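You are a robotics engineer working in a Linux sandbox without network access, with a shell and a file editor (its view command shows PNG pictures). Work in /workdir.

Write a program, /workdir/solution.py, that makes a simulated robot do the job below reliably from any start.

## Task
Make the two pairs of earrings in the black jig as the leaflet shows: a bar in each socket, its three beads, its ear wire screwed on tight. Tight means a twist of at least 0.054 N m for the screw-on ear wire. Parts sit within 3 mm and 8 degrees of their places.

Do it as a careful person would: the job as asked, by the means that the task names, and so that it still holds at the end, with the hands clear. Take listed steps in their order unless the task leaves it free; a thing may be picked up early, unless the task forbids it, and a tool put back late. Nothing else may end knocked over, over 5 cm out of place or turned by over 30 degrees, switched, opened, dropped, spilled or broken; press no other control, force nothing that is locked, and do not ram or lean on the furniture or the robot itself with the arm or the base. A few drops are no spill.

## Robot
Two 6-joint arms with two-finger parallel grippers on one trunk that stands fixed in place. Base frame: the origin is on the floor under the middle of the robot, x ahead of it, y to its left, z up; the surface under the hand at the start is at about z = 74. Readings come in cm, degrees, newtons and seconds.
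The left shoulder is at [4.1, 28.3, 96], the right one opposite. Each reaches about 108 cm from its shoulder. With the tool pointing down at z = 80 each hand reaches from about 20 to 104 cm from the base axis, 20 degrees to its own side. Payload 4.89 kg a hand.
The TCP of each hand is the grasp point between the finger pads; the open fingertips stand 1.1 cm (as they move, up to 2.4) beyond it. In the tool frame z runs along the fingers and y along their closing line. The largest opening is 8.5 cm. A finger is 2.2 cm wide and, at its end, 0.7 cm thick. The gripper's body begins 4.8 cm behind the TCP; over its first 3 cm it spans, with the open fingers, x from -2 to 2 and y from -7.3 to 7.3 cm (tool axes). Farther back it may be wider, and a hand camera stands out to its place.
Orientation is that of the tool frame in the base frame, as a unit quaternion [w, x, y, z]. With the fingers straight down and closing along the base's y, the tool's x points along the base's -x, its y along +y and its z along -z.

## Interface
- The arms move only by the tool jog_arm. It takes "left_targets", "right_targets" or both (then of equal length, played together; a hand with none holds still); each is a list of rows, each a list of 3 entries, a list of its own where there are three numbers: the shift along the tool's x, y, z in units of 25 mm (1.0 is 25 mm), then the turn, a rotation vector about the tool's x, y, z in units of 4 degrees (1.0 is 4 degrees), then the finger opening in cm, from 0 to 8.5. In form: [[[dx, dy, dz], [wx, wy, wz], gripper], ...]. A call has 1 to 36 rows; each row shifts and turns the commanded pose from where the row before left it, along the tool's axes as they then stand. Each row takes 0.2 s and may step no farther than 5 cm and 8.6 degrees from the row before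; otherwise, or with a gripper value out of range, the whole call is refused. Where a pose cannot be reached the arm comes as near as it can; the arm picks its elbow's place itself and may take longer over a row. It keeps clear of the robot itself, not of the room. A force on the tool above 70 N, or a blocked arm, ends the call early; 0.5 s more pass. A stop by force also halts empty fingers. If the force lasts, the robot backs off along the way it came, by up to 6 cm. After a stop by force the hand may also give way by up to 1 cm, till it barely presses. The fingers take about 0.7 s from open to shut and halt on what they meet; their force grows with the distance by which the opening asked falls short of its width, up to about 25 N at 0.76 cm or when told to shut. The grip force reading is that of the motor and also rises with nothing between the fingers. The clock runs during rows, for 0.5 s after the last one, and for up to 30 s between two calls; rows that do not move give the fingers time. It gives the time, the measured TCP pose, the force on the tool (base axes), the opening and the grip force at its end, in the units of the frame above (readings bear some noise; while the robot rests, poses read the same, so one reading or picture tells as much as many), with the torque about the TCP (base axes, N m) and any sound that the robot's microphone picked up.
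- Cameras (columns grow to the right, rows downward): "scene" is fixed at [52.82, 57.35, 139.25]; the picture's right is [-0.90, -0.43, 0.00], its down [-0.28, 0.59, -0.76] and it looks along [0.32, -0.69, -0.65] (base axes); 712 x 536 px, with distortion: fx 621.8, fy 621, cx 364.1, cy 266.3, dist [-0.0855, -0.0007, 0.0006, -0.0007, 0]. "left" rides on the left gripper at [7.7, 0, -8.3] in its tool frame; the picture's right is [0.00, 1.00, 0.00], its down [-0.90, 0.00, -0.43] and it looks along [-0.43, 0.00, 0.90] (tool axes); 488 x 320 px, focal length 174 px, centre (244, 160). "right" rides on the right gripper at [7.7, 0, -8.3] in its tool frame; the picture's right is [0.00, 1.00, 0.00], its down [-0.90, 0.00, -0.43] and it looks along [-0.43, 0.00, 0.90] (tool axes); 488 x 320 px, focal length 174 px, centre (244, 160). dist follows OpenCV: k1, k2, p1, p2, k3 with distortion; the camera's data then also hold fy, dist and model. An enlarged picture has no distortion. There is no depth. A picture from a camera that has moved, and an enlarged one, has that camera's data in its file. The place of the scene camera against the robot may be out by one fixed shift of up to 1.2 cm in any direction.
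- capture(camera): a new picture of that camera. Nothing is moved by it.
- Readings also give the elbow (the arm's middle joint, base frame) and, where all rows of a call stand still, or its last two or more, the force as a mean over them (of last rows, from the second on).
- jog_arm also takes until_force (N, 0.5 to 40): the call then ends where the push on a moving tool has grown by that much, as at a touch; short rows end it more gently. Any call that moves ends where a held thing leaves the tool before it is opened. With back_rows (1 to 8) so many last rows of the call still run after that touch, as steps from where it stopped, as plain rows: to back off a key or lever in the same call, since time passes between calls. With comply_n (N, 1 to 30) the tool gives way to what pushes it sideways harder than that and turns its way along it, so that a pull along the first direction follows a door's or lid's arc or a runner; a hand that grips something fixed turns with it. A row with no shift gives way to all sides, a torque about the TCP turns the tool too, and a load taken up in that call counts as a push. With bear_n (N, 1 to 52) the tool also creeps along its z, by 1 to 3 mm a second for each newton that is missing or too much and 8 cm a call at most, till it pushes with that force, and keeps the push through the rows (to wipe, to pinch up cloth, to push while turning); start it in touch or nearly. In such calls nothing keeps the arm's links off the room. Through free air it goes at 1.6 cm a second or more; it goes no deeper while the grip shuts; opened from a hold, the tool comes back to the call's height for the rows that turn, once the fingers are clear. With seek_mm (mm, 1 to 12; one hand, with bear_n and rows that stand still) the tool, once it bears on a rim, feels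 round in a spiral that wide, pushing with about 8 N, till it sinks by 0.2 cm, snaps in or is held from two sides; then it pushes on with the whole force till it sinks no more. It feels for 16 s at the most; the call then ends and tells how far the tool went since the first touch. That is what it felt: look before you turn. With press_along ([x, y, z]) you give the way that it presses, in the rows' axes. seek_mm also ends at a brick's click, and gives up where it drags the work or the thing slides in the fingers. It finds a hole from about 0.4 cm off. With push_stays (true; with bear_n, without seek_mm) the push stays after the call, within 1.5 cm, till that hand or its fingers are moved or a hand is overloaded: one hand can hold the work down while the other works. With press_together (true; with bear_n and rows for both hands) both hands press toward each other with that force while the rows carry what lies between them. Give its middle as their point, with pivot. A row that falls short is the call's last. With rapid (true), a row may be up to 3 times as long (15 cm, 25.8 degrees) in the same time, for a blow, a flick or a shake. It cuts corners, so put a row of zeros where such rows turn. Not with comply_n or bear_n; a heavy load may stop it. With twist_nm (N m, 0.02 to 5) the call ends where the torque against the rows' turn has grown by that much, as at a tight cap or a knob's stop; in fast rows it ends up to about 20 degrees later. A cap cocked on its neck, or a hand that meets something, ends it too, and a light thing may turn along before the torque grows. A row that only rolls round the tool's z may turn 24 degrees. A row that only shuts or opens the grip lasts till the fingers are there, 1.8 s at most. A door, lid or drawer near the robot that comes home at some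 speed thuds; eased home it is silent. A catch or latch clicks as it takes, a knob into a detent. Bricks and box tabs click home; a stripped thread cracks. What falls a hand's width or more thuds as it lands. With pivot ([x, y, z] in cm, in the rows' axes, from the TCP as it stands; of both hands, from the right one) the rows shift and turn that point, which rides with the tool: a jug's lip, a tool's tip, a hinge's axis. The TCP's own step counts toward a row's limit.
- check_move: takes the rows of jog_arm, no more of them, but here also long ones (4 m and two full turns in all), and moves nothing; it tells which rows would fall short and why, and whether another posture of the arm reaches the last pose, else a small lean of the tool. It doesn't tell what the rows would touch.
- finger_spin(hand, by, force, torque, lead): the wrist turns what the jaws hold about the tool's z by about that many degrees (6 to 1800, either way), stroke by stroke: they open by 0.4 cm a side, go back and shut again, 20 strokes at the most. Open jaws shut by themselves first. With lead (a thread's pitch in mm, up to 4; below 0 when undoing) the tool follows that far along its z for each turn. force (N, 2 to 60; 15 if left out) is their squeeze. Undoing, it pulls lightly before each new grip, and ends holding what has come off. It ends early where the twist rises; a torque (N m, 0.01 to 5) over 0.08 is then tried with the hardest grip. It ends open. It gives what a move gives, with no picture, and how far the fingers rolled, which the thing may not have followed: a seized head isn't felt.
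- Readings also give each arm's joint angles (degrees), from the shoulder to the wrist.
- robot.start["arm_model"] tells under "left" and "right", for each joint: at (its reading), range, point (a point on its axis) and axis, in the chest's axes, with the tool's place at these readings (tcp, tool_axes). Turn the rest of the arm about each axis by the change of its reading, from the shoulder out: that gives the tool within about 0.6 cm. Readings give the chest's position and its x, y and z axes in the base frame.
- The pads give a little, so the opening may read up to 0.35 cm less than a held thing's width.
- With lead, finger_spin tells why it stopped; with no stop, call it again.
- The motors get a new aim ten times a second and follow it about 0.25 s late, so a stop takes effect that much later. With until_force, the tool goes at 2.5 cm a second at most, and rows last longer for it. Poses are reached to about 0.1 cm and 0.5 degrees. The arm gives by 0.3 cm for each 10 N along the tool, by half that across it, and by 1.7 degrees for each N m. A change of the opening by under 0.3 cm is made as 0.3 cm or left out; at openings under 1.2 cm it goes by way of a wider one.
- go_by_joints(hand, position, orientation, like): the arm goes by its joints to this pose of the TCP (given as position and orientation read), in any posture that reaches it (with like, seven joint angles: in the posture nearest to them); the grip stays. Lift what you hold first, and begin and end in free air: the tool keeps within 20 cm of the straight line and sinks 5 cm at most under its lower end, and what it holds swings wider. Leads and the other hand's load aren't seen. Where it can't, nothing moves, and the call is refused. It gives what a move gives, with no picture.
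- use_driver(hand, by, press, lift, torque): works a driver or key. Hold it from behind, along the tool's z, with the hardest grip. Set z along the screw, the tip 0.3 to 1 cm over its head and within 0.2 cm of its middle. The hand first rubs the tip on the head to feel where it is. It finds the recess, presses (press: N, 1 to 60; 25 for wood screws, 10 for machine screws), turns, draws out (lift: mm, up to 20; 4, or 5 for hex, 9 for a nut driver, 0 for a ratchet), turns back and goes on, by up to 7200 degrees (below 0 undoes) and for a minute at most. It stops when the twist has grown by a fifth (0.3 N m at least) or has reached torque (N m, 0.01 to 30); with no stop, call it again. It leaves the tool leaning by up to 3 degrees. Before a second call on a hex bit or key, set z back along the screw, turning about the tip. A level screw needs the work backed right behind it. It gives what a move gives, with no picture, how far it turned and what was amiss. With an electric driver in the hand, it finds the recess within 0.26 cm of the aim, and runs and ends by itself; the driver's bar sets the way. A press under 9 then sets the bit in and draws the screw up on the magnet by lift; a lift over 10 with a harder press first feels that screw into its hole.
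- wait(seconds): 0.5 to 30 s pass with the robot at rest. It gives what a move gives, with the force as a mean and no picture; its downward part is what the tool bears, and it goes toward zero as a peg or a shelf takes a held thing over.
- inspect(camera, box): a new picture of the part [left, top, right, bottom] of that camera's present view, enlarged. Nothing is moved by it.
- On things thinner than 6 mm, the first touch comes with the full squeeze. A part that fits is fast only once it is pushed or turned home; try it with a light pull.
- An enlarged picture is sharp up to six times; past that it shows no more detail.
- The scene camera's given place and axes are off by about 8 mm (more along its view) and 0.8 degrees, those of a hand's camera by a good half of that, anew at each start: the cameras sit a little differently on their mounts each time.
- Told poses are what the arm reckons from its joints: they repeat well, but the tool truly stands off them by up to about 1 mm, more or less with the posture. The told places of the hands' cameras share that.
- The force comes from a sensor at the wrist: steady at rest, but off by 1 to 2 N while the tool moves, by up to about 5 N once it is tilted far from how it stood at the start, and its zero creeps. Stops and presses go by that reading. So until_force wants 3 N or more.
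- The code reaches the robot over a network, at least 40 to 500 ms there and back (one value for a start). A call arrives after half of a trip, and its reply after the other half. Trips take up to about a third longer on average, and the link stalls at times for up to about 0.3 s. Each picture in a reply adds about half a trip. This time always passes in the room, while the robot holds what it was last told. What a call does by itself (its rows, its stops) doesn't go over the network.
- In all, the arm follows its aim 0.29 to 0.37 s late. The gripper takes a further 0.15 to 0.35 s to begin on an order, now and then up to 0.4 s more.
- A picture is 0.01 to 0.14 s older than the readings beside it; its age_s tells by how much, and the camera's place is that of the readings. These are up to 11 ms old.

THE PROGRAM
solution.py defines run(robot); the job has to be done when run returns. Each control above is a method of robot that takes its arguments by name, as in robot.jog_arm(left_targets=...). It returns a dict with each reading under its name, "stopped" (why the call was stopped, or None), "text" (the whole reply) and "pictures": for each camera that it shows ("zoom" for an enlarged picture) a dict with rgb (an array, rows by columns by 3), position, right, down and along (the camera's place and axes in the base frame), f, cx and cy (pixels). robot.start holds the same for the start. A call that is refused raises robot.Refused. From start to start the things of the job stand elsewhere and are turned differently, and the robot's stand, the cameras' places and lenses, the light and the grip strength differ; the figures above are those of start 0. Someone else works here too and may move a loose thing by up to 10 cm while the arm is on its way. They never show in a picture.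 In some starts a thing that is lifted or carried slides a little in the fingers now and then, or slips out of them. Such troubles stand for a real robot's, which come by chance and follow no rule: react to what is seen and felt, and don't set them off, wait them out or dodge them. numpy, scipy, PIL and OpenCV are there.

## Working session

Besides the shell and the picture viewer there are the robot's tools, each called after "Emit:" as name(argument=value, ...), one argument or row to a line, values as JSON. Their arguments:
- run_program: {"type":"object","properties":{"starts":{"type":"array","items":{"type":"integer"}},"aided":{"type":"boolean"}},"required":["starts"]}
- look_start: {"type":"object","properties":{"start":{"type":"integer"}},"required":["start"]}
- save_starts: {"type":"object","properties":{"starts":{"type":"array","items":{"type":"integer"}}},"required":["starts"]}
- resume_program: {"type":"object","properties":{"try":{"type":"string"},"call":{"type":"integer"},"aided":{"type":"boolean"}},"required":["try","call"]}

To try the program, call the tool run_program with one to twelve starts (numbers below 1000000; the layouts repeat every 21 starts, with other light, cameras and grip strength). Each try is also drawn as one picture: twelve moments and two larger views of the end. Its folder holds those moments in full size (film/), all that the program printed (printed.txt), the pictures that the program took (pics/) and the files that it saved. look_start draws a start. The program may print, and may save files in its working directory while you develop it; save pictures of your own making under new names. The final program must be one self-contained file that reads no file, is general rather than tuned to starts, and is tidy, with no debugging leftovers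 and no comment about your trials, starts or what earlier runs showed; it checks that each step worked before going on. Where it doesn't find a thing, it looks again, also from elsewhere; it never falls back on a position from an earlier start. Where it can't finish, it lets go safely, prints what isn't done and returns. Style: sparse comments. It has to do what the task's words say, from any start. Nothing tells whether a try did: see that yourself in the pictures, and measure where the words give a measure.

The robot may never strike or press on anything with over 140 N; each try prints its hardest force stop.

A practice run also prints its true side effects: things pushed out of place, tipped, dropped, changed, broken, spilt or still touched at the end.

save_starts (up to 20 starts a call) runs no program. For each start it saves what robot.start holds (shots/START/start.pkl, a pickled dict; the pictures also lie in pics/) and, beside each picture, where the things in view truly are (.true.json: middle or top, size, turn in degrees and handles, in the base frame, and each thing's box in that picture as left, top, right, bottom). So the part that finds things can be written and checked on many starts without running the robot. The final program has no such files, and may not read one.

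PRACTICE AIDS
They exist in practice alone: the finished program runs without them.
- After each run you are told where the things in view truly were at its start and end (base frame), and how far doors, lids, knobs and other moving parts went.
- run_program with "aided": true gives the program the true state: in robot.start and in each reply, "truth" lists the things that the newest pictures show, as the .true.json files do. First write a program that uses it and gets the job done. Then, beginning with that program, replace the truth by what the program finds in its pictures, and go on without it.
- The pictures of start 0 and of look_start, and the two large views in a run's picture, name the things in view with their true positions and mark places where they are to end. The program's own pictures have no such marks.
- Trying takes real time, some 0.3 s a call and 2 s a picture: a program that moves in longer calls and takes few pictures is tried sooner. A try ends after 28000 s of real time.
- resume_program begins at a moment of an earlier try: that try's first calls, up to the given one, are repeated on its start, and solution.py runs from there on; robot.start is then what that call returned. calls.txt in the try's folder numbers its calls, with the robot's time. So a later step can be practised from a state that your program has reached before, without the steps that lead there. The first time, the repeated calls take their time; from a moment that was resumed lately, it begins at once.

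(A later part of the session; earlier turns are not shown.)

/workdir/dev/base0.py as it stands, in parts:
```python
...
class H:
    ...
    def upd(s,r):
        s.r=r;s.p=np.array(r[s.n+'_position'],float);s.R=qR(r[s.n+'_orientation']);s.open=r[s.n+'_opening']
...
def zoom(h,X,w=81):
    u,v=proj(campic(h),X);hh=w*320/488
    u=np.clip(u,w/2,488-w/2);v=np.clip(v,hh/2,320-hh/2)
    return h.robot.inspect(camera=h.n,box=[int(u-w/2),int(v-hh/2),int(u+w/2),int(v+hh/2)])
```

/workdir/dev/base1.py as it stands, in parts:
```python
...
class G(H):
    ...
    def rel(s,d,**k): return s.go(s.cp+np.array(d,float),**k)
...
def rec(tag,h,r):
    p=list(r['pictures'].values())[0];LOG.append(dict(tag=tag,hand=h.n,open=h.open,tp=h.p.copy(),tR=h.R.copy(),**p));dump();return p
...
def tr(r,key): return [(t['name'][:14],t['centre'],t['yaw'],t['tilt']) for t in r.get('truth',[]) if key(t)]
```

```bash
cd /workdir; ls; ls runs; cat dev/base0.py dev/kin.py dev/base1.py dev/vis0.py; cat solution.py | tail -60
```

```text
dev
pics
runs
shots
solution.py
start0
w
003_start4
004_start4
005_start4
006_start4
007_start4
008_start4
009_start4
010_start4
011_start4
012_start4
import numpy as np, pickle, time, cv2
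from scipy.spatial.transform import Rotation as Rot
np.set_printoptions(precision=3, suppress=True, linewidth=160)
def qR(q): return Rot.from_quat([q[1],q[2],q[3],q[0]]).as_matrix()
def rv(v): return Rot.from_rotvec(np.radians(np.asarray(v,float))).as_matrix()
DOWN=np.diag([-1.,1,-1])
def ori(yaw=0,tilt=0): return rv([0,0,yaw])@rv([0,-tilt,0])@DOWN
class H:
    def __init__(s,robot,n):
        s.robot=robot;s.n=n;s.upd(robot.start);s.cp,s.cR=s.p.copy(),s.R.copy();s.g=min(8.5,s.open)
    def upd(s,r):
        s.r=r;s.p=np.array(r[s.n+'_position'],float);s.R=qR(r[s.n+'_orientation']);s.open=r[s.n+'_opening']
    def rows(s,p,R,g,step=3.,turn=6.,n=None):
        w=Rot.from_matrix(s.cR.T@R).as_rotvec(degrees=True)
        n=n or max(1,int(np.ceil(max(np.linalg.norm(p-s.cp)/step,np.linalg.norm(w)/turn))))
        out=[];Rk=s.cR
        for k in range(n):
            out.append([list(map(float,Rk.T@(p-s.cp)/n/2.5)),list(map(float,w/n/4)),float(g)]);Rk=Rk@rv(w/n)
        return out
    def go(s,p=None,R=None,g=None,step=3.,turn=6.,n=None,still=0,**k):
        p=s.cp if p is None else np.array(p,float);R=s.cR if R is None else R;g=s.g if g is None else g
        rows=s.rows(p,R,g,step,turn,n)+[[[0,0,0],[0,0,0],float(g)]]*still
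        for i in range(0,len(rows),36):
            r=s.robot.jog_arm(**{s.n+'_targets':rows[i:i+36]},**k)
        s.cp,s.cR,s.g=p.copy(),R.copy(),g;s.upd(r)
        if r['stopped']: print('STOP',r['stopped']); s.cp,s.cR=s.p.copy(),s.R.copy()
        return r
    def show(s,t=''):
        print(t,'t',s.r['time_s'],'p',s.p,'err',s.p-s.cp,Rot.from_matrix(s.R@s.cR.T).as_rotvec(degrees=True),'open',s.open,'F',s.r[s.n+'_wrist_force'],'M',s.r[s.n+'_moment'],'gf',s.r[s.n+'_grip_force'])
def proj(pic,X):
    d=np.asarray(X,float)-pic['position'];z=d@pic['along']
    return np.stack([pic['cx']+pic['f']*(d@pic['right'])/z,pic['cy']+pic['f']*(d@pic['down'])/z],-1)
def campic(h):
    return dict(position=h.p+h.R@[7.7,0,-8.3],right=h.R@[0,1,0],down=h.R@[-.903,0,-.43],along=h.R@[-.43,0,.903],f=174.5,cx=244,cy=160)
def zoom(h,X,w=81):
    u,v=proj(campic(h),X);hh=w*320/488
    u=np.clip(u,w/2,488-w/2);v=np.clip(v,hh/2,320-hh/2)
    return h.robot.inspect(camera=h.n,box=[int(u-w/2),int(v-hh/2),int(u+w/2),int(v+hh/2)])
class Kin:
    """Closed-form joint angles of one arm, from the model that the robot gives."""
    def __init__(self, model, chest):
        pts = np.array(model['point'], float) + chest
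        ax = np.array(model['axis'], float)
        self.range = np.array(model['range'], float)
        self.base = pts[0]
        v = ax[1] / np.linalg.norm(ax[1])
        flat = lambda d: np.linalg.norm(d - v * (d @ v))
        tcp = np.array(model['tcp']) + chest
        zt = np.array(model['tool_axes'])[2]
        self.hand = (tcp - pts[5]) @ zt
        wrist = tcp - self.hand * zt
        self.upper, self.fore, self.link = flat(pts[3] - pts[1]), flat(pts[4] - pts[3]), flat(wrist - pts[4])
        self.side = (wrist - self.base) @ v
        self.sign = np.sign(-self.side)

    def solve(self, p, R):
        """Returns elbow bend, last joint, wrist bend (degrees) and the joints' places, or None."""
        z = R[:, 2]
        wrist = p - self.hand * z
        d = wrist - self.base
        rho = np.hypot(d[0], d[1])
        if rho < 25:
            return None
        th = np.arctan2(d[1], d[0]) - np.arcsin(self.side / rho)
        u, v = np.array([np.cos(th), np.sin(th), 0]), np.array([-np.sin(th), np.cos(th), 0])
        a = np.cross(z, v)
        a /= np.linalg.norm(a)
        knuckle = wrist - self.link * a
        r, h = (knuckle - self.base) @ u, knuckle[2] - self.base[2]
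        c = (r * r + h * h - self.upper ** 2 - self.fore ** 2) / (2 * self.upper * self.fore)
        if c >= 1:
            return None
        bend = np.arccos(c)
        lift = np.arctan2(h, r) + np.arctan2(self.fore * np.sin(bend), self.upper + self.fore * c)
        elbow = self.base + self.upper * (np.cos(lift) * u + np.sin(lift) * np.array([0, 0, 1.]))
        roll = np.degrees(np.arctan2(a @ R[:, 1], -a @ R[:, 0]))
        return dict(bend=np.degrees(bend), roll=roll, lean=np.degrees(np.arcsin(z @ v)), elbow=elbow,
                    knuckle=knuckle, fore=knuckle - self.side * v, wrist=wrist)
import os
MODEL=pickle.load(open('/workdir/shots/4/start.pkl','rb'))['arm_model']
class G(H):
    def __init__(s,robot,n):
        super().__init__(robot,n);s.k=Kin(MODEL[n],np.array([0,0,96.]))
    def ok(s,p,R,b=12):
        q=s.k.solve(np.array(p,float),R);return q is not None and q['bend']>b and abs(q['roll'])<168
    def viewpose(s,X,dist,yaw,tilt,ang=12):
        R=ori(yaw,tilt);ray=R@np.array([-np.sin(np.radians(ang)),0,np.cos(np.radians(ang))])
        return np.array(X)-dist*ray-R@np.array([7.7,0,-8.3]),R
    def to(s,p,R=None,g=None,**k):
        s.cp=s.p.copy();s.go(p,R,g,**k)
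    def fine(s,p,R=None,g=None):
        s.to(p,R,g)
        for _ in range(2):
            e=np.round(np.array(p)-s.p,1)
            if abs(e).max()<.05: break
            s.go(s.cp+e)
        s.say('fine',np.array(p)-s.p)
    def rel(s,d,**k): return s.go(s.cp+np.array(d,float),**k)
    def push(s,d,F=4,step=.15,**k):
        r=s.go(s.cp+np.array(d,float),step=step,until_force=F,**k);s.say('push');return r
    def say(s,t='',*a):
        print(t,*a,'| t',s.r['time_s'],'p',s.p,'open',s.open,'F',s.r[s.n+'_wrist_force'],'M',s.r[s.n+'_moment'],'gf',s.r[s.n+'_grip_force'],[l for l in s.r['text'].split('\n') if not l.startswith(('left','right','chest','time'))])
LOG=[]
def rec(tag,h,r):
    p=list(r['pictures'].values())[0];LOG.append(dict(tag=tag,hand=h.n,open=h.open,tp=h.p.copy(),tR=h.R.copy(),**p));dump();return p
def dump(n='log.pkl'): pickle.dump(LOG,open(n,'wb'))
def tr(r,key): return [(t['name'][:14],t['centre'],t['yaw'],t['tilt']) for t in r.get('truth',[]) if key(t)]
from scipy.optimize import least_squares
from scipy.ndimage import map_coordinates
class View:
    def __init__(s,pic,fix=None):
        s.rgb=np.asarray(pic['rgb']);s.f,s.cx,s.cy=pic['f'],pic['cx']-.5,pic['cy']-.5
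        s.p0=np.array(pic['position'],float);A=np.array([pic['right'],pic['down'],pic['along']],float).T
        u,_,vt=np.linalg.svd(A);s.R0=u@vt;s.f0=s.f
        s.img=cv2.GaussianBlur(s.rgb.astype(np.float32),(0,0),.8)
        s.set(np.zeros(6) if fix is None else fix)
    def set(s,fix):
        s.R=s.R0@rv(fix[:3]);s.p=s.p0+s.R0@fix[3:6]
        if len(fix)>6: s.f=s.f0*(1+fix[6]/100)
        return s
    def px(s,X):
        d=(np.asarray(X)-s.p)@s.R
        return d[...,:2]/d[...,2:]*s.f+[s.cx,s.cy]
    def ray(s,uv):
        uv=np.asarray(uv,float);d=np.concatenate([(uv-[s.cx,s.cy])/s.f,np.ones(uv.shape[:-1]+(1,))],-1)@s.R.T
        return d/np.linalg.norm(d,axis=-1,keepdims=True)
    def at(s,uv,z):
        d=s.ray(uv);return s.p+d*((z-s.p[2])/d[...,2:])
    def inside(s,uv,m=3): return (uv[...,0]>m)&(uv[...,0]<s.rgb.shape[1]-1-m)&(uv[...,1]>m)&(uv[...,1]<s.rgb.shape[0]-1-m)
def samp(img,uv):
    uv=uv.astype(np.float32);sh=uv.shape[:-1];u=uv.reshape(-1,sh[-1],2)
    o=cv2.remap(img,u[...,0],u[...,1],cv2.INTER_LINEAR,borderMode=cv2.BORDER_REPLICATE)
    return o.reshape(sh+o.shape[2:])
def snap(v,uv,n,reach,w):
    t=np.arange(-reach-1,reach+1.01,.5);P=samp(v.img,uv[:,None]+t[None,:,None]*n[:,None])
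    G=P[:,:-2]-P[:,2:];t=t[1:-1]
    g=np.linalg.norm(G,axis=2) if w is None else np.einsum('ntc,nc->nt',G,w)
    k=np.clip(np.argmax(g*np.exp(-.5*(t/reach)**2),1),1,len(t)-2);i=np.arange(len(k))
    a,b,c=g[i,k-1],g[i,k],g[i,k+1]
    return t[k]+np.clip(.25*(a-c)/np.minimum(a-2*b+c,-1e-6),-.5,.5),b
def draw(v,pts,sc=2,col=(0,255,0),im=None):
    if im is None: im=cv2.resize(v.rgb[...,::-1],None,fx=sc,fy=sc,interpolation=cv2.INTER_CUBIC)
    for u in (v.px(pts)+.5)*sc-.5:
        if abs(u).max()<5000: cv2.circle(im,(int(round(u[0]*8)),int(round(u[1]*8))),6,col,-1,cv2.LINE_AA,3)
    return im
        u, v = np.array([np.cos(th), np.sin(th), 0]), np.array([-np.sin(th), np.cos(th), 0])
        a = np.cross(z, v)
        a /= np.linalg.norm(a)
        knuckle = wrist - self.link * a
        r, h = (knuckle - self.base) @ u, knuckle[2] - self.base[2]
        c = (r * r + h * h - self.upper ** 2 - self.fore ** 2) / (2 * self.upper * self.fore)
        if c >= 1:
            return None
        bend = np.arccos(c)
        lift = np.arctan2(h, r) + np.arctan2(self.fore * np.sin(bend), self.upper + self.fore * c)
        elbow = self.base + self.upper * (np.cos(lift) * u + np.sin(lift) * np.array([0, 0, 1.]))
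        roll = np.degrees(np.arctan2(a @ R[:, 1], -a @ R[:, 0]))
        return dict(bend=np.degrees(bend), roll=roll, lean=np.degrees(np.arcsin(z @ v)), elbow=elbow,
                    knuckle=knuckle, fore=knuckle - self.side * v, wrist=wrist)
import os
MODEL=pickle.load(open('/workdir/shots/4/start.pkl','rb'))['arm_model']
class G(H):
    def __init__(s,robot,n):
        super().__init__(robot,n);s.k=Kin(MODEL[n],np.array([0,0,96.]))
    def ok(s,p,R,b=12):
        q=s.k.solve(np.array(p,float),R);return q is not None and q['bend']>b and abs(q['roll'])<168
    def viewpose(s,X,dist,yaw,tilt,ang=12):
        R=ori(yaw,tilt);ray=R@np.array([-np.sin(np.radians(ang)),0,np.cos(np.radians(ang))])
        return np.array(X)-dist*ray-R@np.array([7.7,0,-8.3]),R
    def to(s,p,R=None,g=None,**k):
        s.cp=s.p.copy();s.go(p,R,g,**k)
    def fine(s,p,R=None,g=None):
        s.to(p,R,g)
        for _ in range(2):
            e=np.round(np.array(p)-s.p,1)
            if abs(e).max()<.05: break
            s.go(s.cp+e)
        s.say('fine',np.array(p)-s.p)
    def rel(s,d,**k): return s.go(s.cp+np.array(d,float),**k)
    def push(s,d,F=4,step=.15,**k):
        r=s.go(s.cp+np.array(d,float),step=step,until_force=F,**k);s.say('push');return r
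    def say(s,t='',*a):
        print(t,*a,'| t',s.r['time_s'],'p',s.p,'open',s.open,'F',s.r[s.n+'_wrist_force'],'M',s.r[s.n+'_moment'],'gf',s.r[s.n+'_grip_force'],[l for l in s.r['text'].split('\n') if not l.startswith(('left','right','chest','time'))])
LOG=[]
def rec(tag,h,r):
    p=list(r['pictures'].values())[0];LOG.append(dict(tag=tag,hand=h.n,open=h.open,tp=h.p.copy(),tR=h.R.copy(),**p));dump();return p
def dump(n='log.pkl'): pickle.dump(LOG,open(n,'wb'))
def tr(r,key): return [(t['name'][:14],t['centre'],t['yaw'],t['tilt']) for t in r.get('truth',[]) if key(t)]
def run(robot):
    L,R=G(robot,'left'),G(robot,'right')
    S=np.array([84.25,-1.84,76.0])
    def shot(tag):
        r=zoom(L,S+[0,0,5],50);rec(tag,L,r)
    def T(r):
        return [(t[1][2],t[2],t[3]) for t in tr(r,lambda t:np.hypot(*(np.array(t['centre'])-S)[:2])<2 and ('wire' in t['name'] or 'bar' in t['name']))]
    def roll(a,g,step=20,still=0,**k):
        n=int(np.ceil(abs(a)/step));r=robot.jog_arm(right_targets=[[[0,0,0],[0,0,a/n/4],g]]*n+[[[0,0,0],[0,0,0],g]]*still,**k);R.upd(r);R.cR=R.R;R.cp=R.p.copy();return r
    def grip(g): R.upd(robot.jog_arm(right_targets=[[[0,0,0],[0,0,0],g]]))
    shot('a')
    for s in range(3):
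        grip(2.7);roll(-180,2.7,24);grip(0)
        for k in range(18):
            r=roll(10,0,still=3);x=[l for l in r['text'].split('\n') if not l.startswith(('left','right','chest','time'))]
            print(s,r['right_joint angles'][-1],r['right_moment'][2],x or '',T(robot.capture(camera='left')))
        shot('s')
```

View /workdir/start0/pics/000_scene.png

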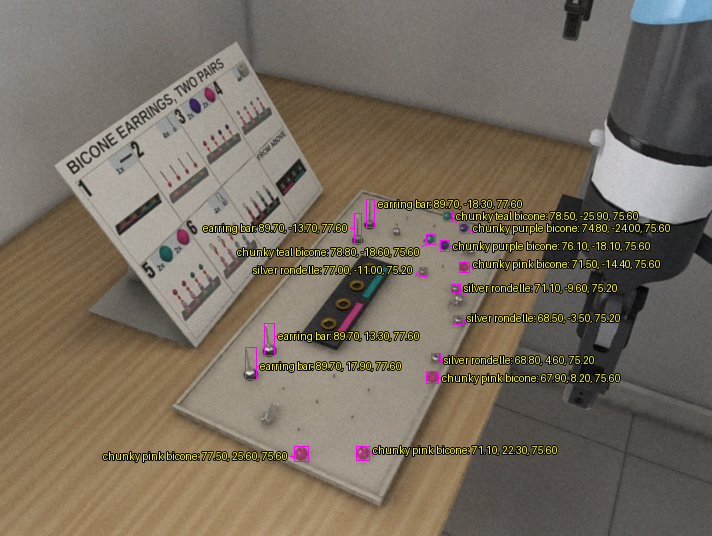

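```bash
cd /workdir; cat runs/012_start4/printed.txt; ls runs/012_start4 runs/012_start4/film; tail -30 runs/011_start4/printed.txt
```

```text
0 -36.5 0.01  [(78.8, -98.0, 0)]
0 -26.3 0.01  [(78.8, -98.0, 0)]
0 -16.4 0.02  [(78.8, -98.0, 0)]
0 -6.4 0.02  [(78.8, -99.0, 0)]
0 3.6 0.03  [(78.8, -99.0, 0)]
0 13.7 0.02  [(78.8, -99.0, 0)]
0 23.5 0.02  [(78.8, -99.0, 0)]
0 33.8 0.02  [(78.8, -100.0, 0)]
0 43.5 0.01  [(78.8, -100.0, 0)]
0 53.5 0.02  [(78.8, -101.0, 0)]
0 63.6 0.02  [(78.8, -102.0, 0)]
0 73.6 0.03  [(78.8, -103.0, 0)]
0 83.5 0.03  [(78.8, -104.0, 0)]
0 93.5 0.03  [(78.8, -105.0, 0)]
0 103.7 0.03  [(78.8, -107.0, 0)]
0 113.8 0.05  [(78.8, -108.0, 0)]
0 123.7 0.04  [(78.8, -110.0, 0)]
0 133.7 0.04  [(78.8, -112.0, 0)]
1 -36.3 0.03  [(78.8, -106.0, 2)]
1 -26.5 0.04  [(78.8, -108.0, 2)]
1 -16.3 0.04  [(78.8, -111.0, 2)]
1 -6.5 0.03  [(78.8, -114.0, 2)]
1 3.6 0.03  [(78.8, -117.0, 2)]
1 13.9 0.01  [(78.8, -122.0, 2)]
1 23.4 -0.02  [(78.8, -129.0, 2)]
1 33.6 0.0  [(78.8, -140.0, 2)]
1 43.7 0.02  [(78.8, -150.0, 2)]
1 53.5 0.03  [(78.8, -159.0, 2)]
1 63.6 0.04  [(78.8, -168.0, 2)]
1 73.6 0.03  [(78.8, -172.0, 2)]
1 83.7 0.03  [(78.8, -176.0, 2)]
1 93.8 0.02  [(78.8, 179.0, 2)]
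1 104.0 -0.02  [(78.8, 171.0, 2)]
1 113.6 0.0  [(78.8, 161.0, 2)]
1 123.8 0.01  [(78.8, 151.0, 2)]
1 133.6 0.03  [(78.8, 141.0, 2)]
2 -36.2 0.04  [(78.8, 129.0, 1)]
2 -26.1 0.03  [(78.8, 125.0, 1)]
2 -16.1 0.01  [(78.8, 119.0, 1)]
2 -6.1 -0.03  [(78.8, 109.0, 1)]
2 3.7 0.0  [(78.8, 99.0, 1)]
2 13.7 0.0  [(78.8, 89.0, 1)]
2 23.6 0.03  [(78.8, 79.0, 1)]
2 33.6 0.04  [(78.8, 70.0, 1)]
2 43.6 0.04  [(78.8, 65.0, 1)]
2 53.5 0.01  [(78.8, 60.0, 1)]
2 63.6 -0.03  [(78.8, 49.0, 1)]
2 73.8 0.01  [(78.8, 39.0, 1)]
2 83.7 0.0  [(78.8, 29.0, 1)]
2 93.7 0.02  [(78.8, 19.0, 1)]
2 103.7 0.04  [(78.8, 10.0, 1)]
2 113.6 0.04  [(78.8, 5.0, 1)]
2 123.6 0.02  [(78.8, -1.0, 1)]
2 133.6 -0.02  [(78.8, -12.0, 1)]
runs/012_start4:
calls.txt
film
film.png
log.pkl
pics
printed.txt
solution.py

runs/012_start4/film:
00_150s.png
01_169s.png
02_179s.png
03_202s.png
04_214s.png
05_239s.png
06_252s.png
07_280s.png
08_296s.png
09_331s.png
10_349s.png
11_375s.png
4 t 193.7 [84.2  -1.81 83.96] 1.16 0.02 [0.06, -0.06, 0.02] [0.1, 0.3, -0.3] 86.3 None
    [('earring bar', [84.2, -1.8, 78.8], -99.0, 0), ('screw-on ear w', [84.0, -1.6, 82.8], -52.0, 0)]
5 t 201.7 [84.24 -1.79 83.95] 1.16 0.02 [0.09, -0.11, 0.02] [0.2, 0.4, -0.2] 86.3 None
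    [('earring bar', [84.2, -1.8, 78.8], -98.0, 0), ('screw-on ear w', [84.4, -2.0, 82.8], 132.0, 1)]
6 t 210.4 [84.2  -1.82 83.97] 1.19 0.02 [0.11, -0.06, 0.01] [0.1, 1.4, -0.3] 86.1 None
    [('earring bar', [84.2, -1.9, 78.8], -99.0, 1), ('screw-on ear w', [84.0, -1.7, 82.8], -44.0, 0)]
7 t 218.0 [84.21 -1.81 83.94] 1.19 0.01 [0.1, -0.04, 0.02] [0.1, -0.2, 0.4] 86.1 None
    [('earring bar', [84.2, -1.8, 78.8], -99.0, 0), ('screw-on ear w', [84.4, -2.0, 82.7], 139.0, 0)]
8 t 226.2 [84.24 -1.81 83.92] 1.19 0.0 [0.07, -0.05, 0.02] [-0.1, -0.3, 0.1] 86.1 None
    [('earring bar', [84.2, -1.8, 78.8], -99.0, 0), ('screw-on ear w', [84.0, -1.6, 82.7], -41.0, 0)]
9 t 233.8 [84.21 -1.78 83.91] 1.19 0.02 [0.02, -0.01, 0.01] [-0.1, -0.1, -0.4] 86.2 None
    [('earring bar', [84.2, -1.8, 78.8], -99.0, 0), ('screw-on ear w', [84.4, -2.0, 82.7], 139.0, 0)]
10 t 242.3 [84.2  -1.79 83.98] 1.19 0.0 [0.08, -0.09, 0.02] [-0.6, -0.1, -0.2] 77.8 stopped in row 9 (right hand): the torque grew by the amount asked; the commanded pose is now the measured one
    [('earring bar', [84.2, -1.8, 78.8], -91.0, 1), ('screw-on ear w', [83.9, -1.6, 82.7], -32.0, 1)]
    [('earring bar', [84.2, -1.8, 78.8], -91.0, 1), ('screw-on ear w', [83.9, -1.6, 82.7], -32.0, 1)]
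81.8 [0.05, -0.03, 0.01] [0.0, 0.2, 0.0] []     [('earring bar', [84.2, -1.8, 78.8], -96.0, 0), ('screw-on ear w', [83.9, -1.6, 82.7], -36.0, 1)]
85.6 [0.05, 0.0, 0.01] [0.1, -0.1, -0.3] []     [('earring bar', [84.2, -1.8, 78.8], -98.0, 1), ('screw-on ear w', [84.0, -1.5, 82.7], -40.0, 1)]
89.7 [0.07, 0.0, 0.02] [0.0, -0.4, -0.1] []     [('earring bar', [84.2, -1.8, 78.8], -98.0, 1), ('screw-on ear w', [84.0, -1.5, 82.7], -44.0, 1)]
93.5 [0.02, -0.02, 0.02] [-0.1, -0.1, -0.2] []     [('earring bar', [84.2, -1.8, 78.8], -98.0, 1), ('screw-on ear w', [84.0, -1.5, 82.7], -48.0, 1)]
97.9 [0.07, -0.04, 0.02] [-0.2, -0.4, 0.0] []     [('earring bar', [84.2, -1.8, 78.8], -98.0, 1), ('screw-on ear w', [84.0, -1.5, 82.7], -53.0, 1)]
101.6 [0.09, 0.02, 0.02] [0.2, -0.7, 0.0] []     [('earring bar', [84.2, -1.8, 78.8], -98.0, 1), ('screw-on ear w', [84.0, -1.5, 82.6], -56.0, 1)]
105.7 [0.02, -0.01, 0.01] [-0.1, -0.2, -0.3] []     [('earring bar', [84.2, -1.8, 78.8], -98.0, 1), ('screw-on ear w', [84.1, -1.5, 82.6], -60.0, 1)]
109.6 [0.06, 0.05, 0.01] [0.5, -0.5, 0.0] []     [('earring bar', [84.2, -1.8, 78.8], -98.0, 1), ('screw-on ear w', [84.1, -1.5, 82.6], -64.0, 1)]
113.6 [0.08, -0.02, 0.02] [-0.1, -0.6, 0.0] []     [('earring bar', [84.2, -1.8, 78.8], -98.0, 1), ('screw-on ear w', [84.1, -1.4, 82.6], -68.0, 1)]
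117.7 [0.09, -0.02, 0.01] [-0.1, -0.8, -0.4] []     [('earring bar', [84.2, -1.8, 78.8], -98.0, 1), ('screw-on ear w', [84.1, -1.4, 82.6], -72.0, 1)]
121.6 [0.02, 0.01, 0.01] [0.1, -0.2, -0.1] []     [('earring bar', [84.2, -1.8, 78.8], -98.0, 1), ('screw-on ear w', [84.2, -1.4, 82.6], -76.0, 1)]
125.7 [0.06, -0.07, 0.02] [-0.4, -0.6, -0.1] []     [('earring bar', [84.2, -1.8, 78.8], -98.0, 1), ('screw-on ear w', [84.2, -1.4, 82.6], -80.0, 1)]
129.9 [0.07, 0.01, 0.01] [0.2, -0.5, 0.0] []     [('earring bar', [84.2, -1.8, 78.8], -98.0, 1), ('screw-on ear w', [84.2, -1.4, 82.6], -85.0, 1)]
133.6 [0.06, -0.01, 0.02] [0.1, -0.6, -0.2] []     [('earring bar', [84.2, -1.8, 78.8], -98.0, 1), ('screw-on ear w', [84.2, -1.4, 82.6], -88.0, 1)]
    [('earring bar', [84.2, -1.8, 78.8], -98.0, 1), ('screw-on ear w', [84.2, -1.4, 82.6], -88.0, 1)]
```

```bash
cd /workdir; cat dev/base0.py dev/kin.py dev/base1.py > solution.py; cat >> solution.py <<'EOF'
def run(robot):
    L,R=G(robot,'left'),G(robot,'right')
    S=np.array([84.25,-1.84,76.0])
    def shot(tag):
        r=zoom(L,S+[0,0,3.5],70);rec(tag,L,r)
    def T(r):
        return [(t[1][2],t[2],t[3]) for t in tr(r,lambda t:np.hypot(*(np.array(t['centre'])-S)[:2])<2 and ('wire' in t['name'] or 'bar' in t['name']))]
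    def roll(a,g,step=20,still=0,**k):
        n=max(1,int(np.ceil(abs(a)/step)));r=robot.jog_arm(right_targets=[[[0,0,0],[0,0,a/n/4],g]]*n+[[[0,0,0],[0,0,0],g]]*still,**k);R.upd(r);R.cR=R.R;R.cp=R.p.copy();return r
    def grip(g): R.upd(robot.jog_arm(right_targets=[[[0,0,0],[0,0,0],g]]))
    def zero():
        print('zero',[robot.wait(seconds=1)['right_moment'] for _ in range(3)])
    shot('a')
    z0=R.p[2]
    for s in range(2):
        grip(2.7);zero();R.cp=R.p.copy();R.rel([0,0,z0-R.p[2]]);roll(-180,2.7,24);zero();grip(0)
        for k in range(18):
            r=roll(10,0,still=3,bear_n=15,push_stays=True);x=[l for l in r['text'].split('\n') if not l.startswith(('left','right','chest','time'))]
            print(s,r['right_joint angles'][-1],r['right_moment'][2],r['right_wrist_force'][2],r['right_position'][2],x or '',T(robot.capture(camera='left')))
        shot('s')
EOF
```

```text
(no output)
```

Emit:
resume_program(
  try="runs/011_start4",
  call=242,
  aided=true,
)

```text
start 4: the program ran to its end; ended at 362 s after 95 calls; force stops 0; side effects: ew hook1 is still touched; picture: runs/013_start4/film.png
truly, at the start (base frame, cm): earring bar middle [89.7, 18.3, 77.6], turned -90.0 degrees; chunky pink bicone middle [65.3, -8.7, 74.8], turned -74.0 degrees; silver rondelle middle [81.0, 23.7, 75.2], turned 5.0 degrees; chunky pink bicone middle [72.2, 33.1, 74.8], turned -78.0 degrees; earring bar middle [89.7, 22.9, 77.6], turned -90.0 degrees; chunky pink bicone middle [69.2, 16.6, 75.6], turned 45.0 degrees; silver rondelle middle [70.6, 10.6, 75.2], turned -38.0 degrees; chunky pink bicone middle [71.1, 2.5, 75.6], turned 180.0 degrees; earring bar middle [89.7, -8.7, 77.6], turned -90.0 degrees; chunky purple bicone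 middle [74.0, -10.0, 75.6], turned 77.0 degrees; silver rondelle middle [76.9, -6.1, 75.2], turned 76.0 degrees; chunky teal bicone middle [65.4, -17.8, 74.8], turned -166.0 degrees; earring bar middle [89.7, -13.3, 77.6], turned -90.0 degrees; chunky purple bicone middle [82.3, -18.8, 75.6], turned -117.0 degrees; silver rondelle middle [70.4, -6.2, 75.2], turned 102.0 degrees; chunky teal bicone middle [85.5, -20.2, 75.6], turned -78.0 degrees
truly, at the end (base frame, cm): earring bar middle [89.7, 18.3, 77.6], turned -90.0 degrees; chunky pink bicone middle [65.3, -8.7, 74.8], turned -74.0 degrees; chunky pink bicone middle [72.2, 33.1, 74.8], turned -78.0 degrees; chunky pink bicone middle [69.2, 16.6, 75.6], turned 46.0 degrees; silver rondelle middle [70.6, 10.6, 75.2], turned -38.0 degrees; chunky pink bicone middle [71.1, 2.5, 75.6], turned 180.0 degrees; earring bar middle [84.3, -1.7, 78.8], turned -162.0 degrees; chunky purple bicone middle [84.3, -1.8, 77.9], turned 12.0 degrees; silver rondelle middle [76.9, -6.1, 75.2], turned 77.0 degrees; chunky teal bicone middle [65.4, -17.8, 74.8], turned -166.0 degrees; earring bar middle [89.7, -13.3, 77.6], turned -90.0 degrees; chunky purple bicone middle [84.3, -1.6, 80.3], turned 166.0 degrees; silver rondelle middle [84.3, -1.7, 79.1], turned 30.0 degrees; chunky teal bicone middle [91.3, -16.1, 75.5], turned -52.0 degrees; screw-on ear wire middle [84.4, -1.3, 82.6], turned -85.0 degrees; screw-on ear wire middle [65.4, 0.1, 74.9], turned -2.0 degrees
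zero [[0.06, 0.0, 0.01], [0.06, 0.02, 0.01], [0.06, -0.01, 0.01]]
zero [[0.07, -0.01, 0.01], [0.08, -0.01, 0.02], [0.08, 0.0, 0.01]]
0 -36.4 0.01 15.8 84.0  [(78.8, -95.0, 2), (82.6, -95.0, 1)]
0 -26.2 0.02 14.5 83.99  [(78.8, -95.0, 2), (82.6, -106.0, 1)]
0 -16.4 0.01 15.0 83.99  [(78.8, -95.0, 2), (82.6, -115.0, 2)]
0 -6.3 0.02 14.6 83.99  [(78.8, -95.0, 2), (82.6, -125.0, 2)]
0 3.8 0.02 14.8 83.99  [(78.8, -96.0, 2), (82.6, -136.0, 2)]
0 13.7 0.02 15.0 83.99  [(78.8, -96.0, 2), (82.6, -146.0, 2)]
0 23.5 0.02 16.7 83.99  [(78.8, -96.0, 2), (82.6, -155.0, 2)]
0 33.4 0.04 15.0 83.99  [(78.8, -97.0, 2), (82.6, -165.0, 2)]
0 43.8 0.02 14.8 83.99  [(78.8, -97.0, 2), (82.6, -176.0, 2)]
0 53.8 0.02 14.4 83.98  [(78.8, -98.0, 1), (82.6, 174.0, 2)]
0 63.8 0.02 15.5 83.98  [(78.8, -98.0, 2), (82.6, 164.0, 2)]
0 73.8 0.03 14.8 83.98  [(78.8, -99.0, 1), (82.6, 154.0, 1)]
0 83.8 0.03 14.8 83.98  [(78.8, -100.0, 1), (82.6, 144.0, 1)]
0 93.7 0.03 15.1 83.98  [(78.8, -100.0, 1), (82.6, 134.0, 1)]
0 103.8 0.02 15.3 83.98  [(78.8, -101.0, 1), (82.6, 124.0, 1)]
0 113.8 0.03 15.3 83.97  [(78.8, -102.0, 1), (82.6, 114.0, 1)]
0 123.9 0.04 15.6 83.97  [(78.8, -103.0, 1), (82.6, 104.0, 1)]
0 133.9 0.03 15.2 83.97  [(78.8, -104.0, 1), (82.6, 94.0, 1)]
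zero [[0.08, -0.01, 0.0], [0.06, 0.03, 0.01], [0.03, 0.01, 0.01]]
zero [[0.02, -0.02, 0.0], [0.02, -0.03, 0.01], [0.01, -0.02, 0.01]]
1 -36.5 0.02 15.4 83.97  [(78.8, -104.0, 1), (82.6, 85.0, 1)]
1 -26.3 0.04 15.0 83.99  [(78.8, -105.0, 1), (82.6, 74.0, 1)]
1 -16.6 0.04 13.9 83.99  [(78.8, -106.0, 1), (82.6, 65.0, 1)]
1 -6.2 0.04 14.5 83.99  [(78.8, -107.0, 1), (82.6, 54.0, 1)]
1 3.7 0.05 16.4 83.99  [(78.8, -108.0, 1), (82.6, 44.0, 1)]
1 13.6 0.04 14.0 83.99  [(78.8, -109.0, 1), (82.6, 34.0, 1)]
1 23.8 0.04 14.8 83.99  [(78.8, -110.0, 0), (82.6, 24.0, 1)]
1 33.6 0.03 15.2 83.99  [(78.8, -112.0, 0), (82.6, 14.0, 1)]
1 43.5 0.04 16.1 83.98  [(78.8, -113.0, 1), (82.6, 5.0, 1)]
1 53.5 0.05 14.2 83.98  [(78.8, -115.0, 0), (82.6, -6.0, 0)]
1 63.6 0.03 13.7 83.98  [(78.8, -117.0, 0), (82.6, -16.0, 1)]
1 73.6 0.03 13.6 83.98  [(78.8, -120.0, 1), (82.6, -26.0, 1)]
1 83.5 0.0 13.7 83.98  [(78.8, -123.0, 0), (82.6, -35.0, 1)]
1 93.7 0.0 15.1 83.98  [(78.8, -130.0, 1), (82.6, -46.0, 1)]
1 103.5 0.0 13.9 83.98  [(78.8, -139.0, 1), (82.6, -55.0, 1)]
1 113.6 0.02 8.4 83.98  [(78.8, -148.0, 1), (82.6, -65.0, 1)]
1 123.7 0.03 14.1 83.98  [(78.8, -155.0, 2), (82.6, -76.0, 2)]
1 133.6 0.04 14.5 83.98  [(78.8, -162.0, 2), (82.6, -85.0, 2)]
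```

```bash
cd /workdir; cat dev/base0.py dev/kin.py dev/base1.py > solution.py; cat >> solution.py <<'EOF'
def run(robot):
    L,R=G(robot,'left'),G(robot,'right')
    S=np.array([84.25,-1.84,76.0])
    def shot(tag):
        r=zoom(L,S+[0,0,3.5],70);rec(tag,L,r)
    def T(r):
        return [(t[1][2],t[2],t[3]) for t in tr(r,lambda t:np.hypot(*(np.array(t['centre'])-S)[:2])<2 and ('wire' in t['name'] or 'bar' in t['name']))]
    def roll(a,g,step=20,still=0,**k):
        n=max(1,int(np.ceil(abs(a)/step)));r=robot.jog_arm(right_targets=[[[0,0,0],[0,0,a/n/4],g]]*n+[[[0,0,0],[0,0,0],g]]*still,**k);R.upd(r);R.cR=R.R;R.cp=R.p.copy();return r
    def grip(g): R.upd(robot.jog_arm(right_targets=[[[0,0,0],[0,0,0],g]]))
    shot('a')
    J=lambda:R.r['right_joint angles'][-1]
    j0=J()-180
    grip(2.7);roll(-180,2.7,24)
    for thr in [.02,.02,.03,.03,.04,.04,.05,.05,.06,.06,.07,.08,.09,.1,.12]:
        if J()>j0+140:
            grip(2.7);roll(-180,2.7,24)
        grip(2.7);a=T(robot.capture(camera='left'));grip(0)
        j=J();r=roll(min(180,j0+200-j),0,6,twist_nm=thr);x=[l[:18] for l in r['text'].split('\n') if not l.startswith(('left','right','chest','time'))]
        print(thr,round(J()-j),r['right_moment'][2],x or '',a,T(robot.capture(camera='left')))
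    grip(2.7);shot('s')
EOF
```

```text
(no output)
```

Emit:
resume_program(
  try="runs/011_start4",
  call=242,
  aided=true,
)

```text
start 4: the program ran to its end; ended at 402 s after 90 calls; force stops 0; side effects: none; picture: runs/014_start4/film.png
truly, at the start (base frame, cm): earring bar middle [89.7, 18.3, 77.6], turned -90.0 degrees; chunky pink bicone middle [65.3, -8.7, 74.8], turned -74.0 degrees; silver rondelle middle [81.0, 23.7, 75.2], turned 5.0 degrees; chunky pink bicone middle [72.2, 33.1, 74.8], turned -78.0 degrees; earring bar middle [89.7, 22.9, 77.6], turned -90.0 degrees; chunky pink bicone middle [69.2, 16.6, 75.6], turned 45.0 degrees; silver rondelle middle [70.6, 10.6, 75.2], turned -38.0 degrees; chunky pink bicone middle [71.1, 2.5, 75.6], turned 180.0 degrees; earring bar middle [89.7, -8.7, 77.6], turned -90.0 degrees; chunky purple bicone middle [74.0, -10.0, 75.6], turned 77.0 degrees; silver rondelle middle [76.9, -6.1, 75.2], turned 76.0 degrees; chunky teal bicone middle [65.4, -17.8, 74.8], turned -166.0 degrees; earring bar middle [89.7, -13.3, 77.6], turned -90.0 degrees; chunky purple bicone middle [82.3, -18.8, 75.6], turned -117.0 degrees; silver rondelle middle [70.4, -6.2, 75.2], turned 102.0 degrees; chunky teal bicone middle [85.5, -20.2, 75.6], turned -78.0 degrees
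truly, at the end (base frame, cm): earring bar middle [89.7, 18.3, 77.6], turned -90.0 degrees; chunky pink bicone middle [65.3, -8.7, 74.8], turned -74.0 degrees; chunky pink bicone middle [72.2, 33.1, 74.8], turned -78.0 degrees; chunky pink bicone middle [69.2, 16.6, 75.6], turned 45.0 degrees; silver rondelle middle [70.6, 10.6, 75.2], turned -38.0 degrees; chunky pink bicone middle [71.1, 2.5, 75.6], turned 180.0 degrees; earring bar middle [84.2, -1.8, 78.8], turned 148.0 degrees; chunky purple bicone middle [84.1, -1.9, 77.9], turned -38.0 degrees; silver rondelle middle [76.9, -6.1, 75.2], turned 76.0 degrees; chunky teal bicone middle [65.4, -17.8, 74.8], turned -166.0 degrees; earring bar middle [89.7, -13.3, 77.6], turned -90.0 degrees; chunky purple bicone middle [84.1, -1.8, 80.3], turned 117.0 degrees; silver rondelle middle [84.2, -1.8, 79.1], turned -20.0 degrees; chunky teal bicone middle [91.3, -16.1, 75.5], turned -52.0 degrees; screw-on ear wire middle [84.4, -1.6, 82.6], turned -133.0 degrees; screw-on ear wire middle [65.4, 0.1, 74.9], turned -2.0 degrees
0.02 33 0.02 ['stopped in row 7 ('] [(78.8, -94.0, 0), (82.6, -84.0, 0)] [(78.8, -97.0, 0), (82.6, -121.0, 0)]
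0.02 10 0.02 ['stopped in row 4 ('] [(78.8, -95.0, 0), (82.6, -120.0, 0)] [(78.8, -93.0, 0), (82.6, -131.0, 0)]
0.03 83 0.02 ['stopped in row 16 '] [(78.8, -93.0, 0), (82.6, -131.0, 0)] [(78.8, -101.0, 0), (82.6, 146.0, 0)]
0.03 31 0.03 ['stopped in row 7 ('] [(78.8, -93.0, 0), (82.6, 154.0, 0)] [(78.8, -105.0, 0), (82.6, 116.0, 1)]
0.04 119 0.04 ['stopped in row 21 '] [(78.8, -89.0, 0), (82.6, 132.0, 0)] [(78.8, -167.0, 1), (82.6, -3.0, 1)]
0.04 104 0.0  [(78.8, -150.0, 0), (82.6, 14.0, 0)] [(78.8, 117.0, 1), (82.6, -106.0, 1)]
0.05 13 0.03 ['stopped in row 4 ('] [(78.8, 84.0, 0), (82.6, -139.0, 0)] [(78.8, 74.0, 0), (82.6, -152.0, 0)]
0.05 20 0.04 ['stopped in row 5 ('] [(78.8, 92.0, 0), (82.6, -134.0, 0)] [(78.8, 75.0, 1), (82.6, -153.0, 1)]
0.06 12 0.04 ['stopped in row 4 ('] [(78.8, 92.0, 0), (82.6, -136.0, 0)] [(78.8, 76.0, 1), (82.6, -154.0, 1)]
0.06 6 0.03 ['stopped in row 3 ('] [(78.8, 93.0, 0), (82.6, -137.0, 0)] [(78.8, 75.0, 1), (82.6, -157.0, 1)]
0.07 131 0.02  [(78.8, 91.0, 0), (82.6, -141.0, 0)] [(78.8, -39.0, 1), (82.6, 74.0, 1)]
0.08 98 -0.01 ['stopped in row 18 '] [(78.8, -34.0, 0), (82.6, 79.0, 0)] [(78.8, -126.0, 2), (82.6, -22.0, 2)]
0.09 82 0.03  [(78.8, -147.0, 0), (82.6, -43.0, 0)] [(78.8, 135.0, 0), (82.6, -124.0, 1)]
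0.1 180 0.0  [(78.8, 152.0, 0), (82.6, -107.0, 0)] [(78.8, -19.0, 1), (82.6, 72.0, 1)]
0.12 180 -0.02  [(78.8, -29.0, 0), (82.6, 62.0, 0)] [(78.8, 164.0, 1), (82.6, -117.0, 1)]
```

```bash
cd /workdir; cat dev/base0.py dev/kin.py dev/base1.py > solution.py; cat >> solution.py <<'EOF'
def run(robot):
    L,R=G(robot,'left'),G(robot,'right')
    S=np.array([84.25,-1.84,76.0])
    def shot(tag):
        r=zoom(L,S+[0,0,3.5],70);rec(tag,L,r)
    def T(r):
        a=[(t[2],t[3]) for t in tr(r,lambda t:np.hypot(*(np.array(t['centre'])-S)[:2])<2 and ('wire' in t['name'] or 'bar' in t['name']))]
        return (a,(a[1][0]-a[0][0])%360-360) if len(a)==2 else a
    def roll(a,g,step=20,still=0,**k):
        n=max(1,int(np.ceil(abs(a)/step)));r=robot.jog_arm(right_targets=[[[0,0,0],[0,0,a/n/4],g]]*n+[[[0,0,0],[0,0,0],g]]*still,**k);R.upd(r);R.cR=R.R;R.cp=R.p.copy();return r
    def grip(g): R.upd(robot.jog_arm(right_targets=[[[0,0,0],[0,0,0],g]]))
    shot('a')
    J=lambda:R.r['right_joint angles'][-1]
    j0=J()-180;z0=R.p[2]
    def op():
        grip(2.7);R.cp=R.p.copy();R.rel([0,0,round(z0-R.p[2],1)])
    op();roll(-180,2.7,24)
    for thr in [.04,.05,.05,.06,.06,.07,.07,.08,.08,.09,.09,.1,.1,.12,.14]:
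        op()
        if J()>j0+140: roll(-180,2.7,24)
        grip(0)
        r=roll(0,0,still=4,bear_n=32,push_stays=True);f=r['right_wrist_force'][2];z=R.p[2]
        j=J();r=roll(min(180,j0+200-j),0,6,twist_nm=thr,bear_n=32);x=[l[:18] for l in r['text'].split('\n') if not l.startswith(('left','right','chest','time'))]
        print(thr,round(J()-j),r['right_moment'][2],f,z,R.p[2],x or '',T(robot.capture(camera='left')))
    grip(2.7);shot('s')
EOF
```

```text
(no output)
```

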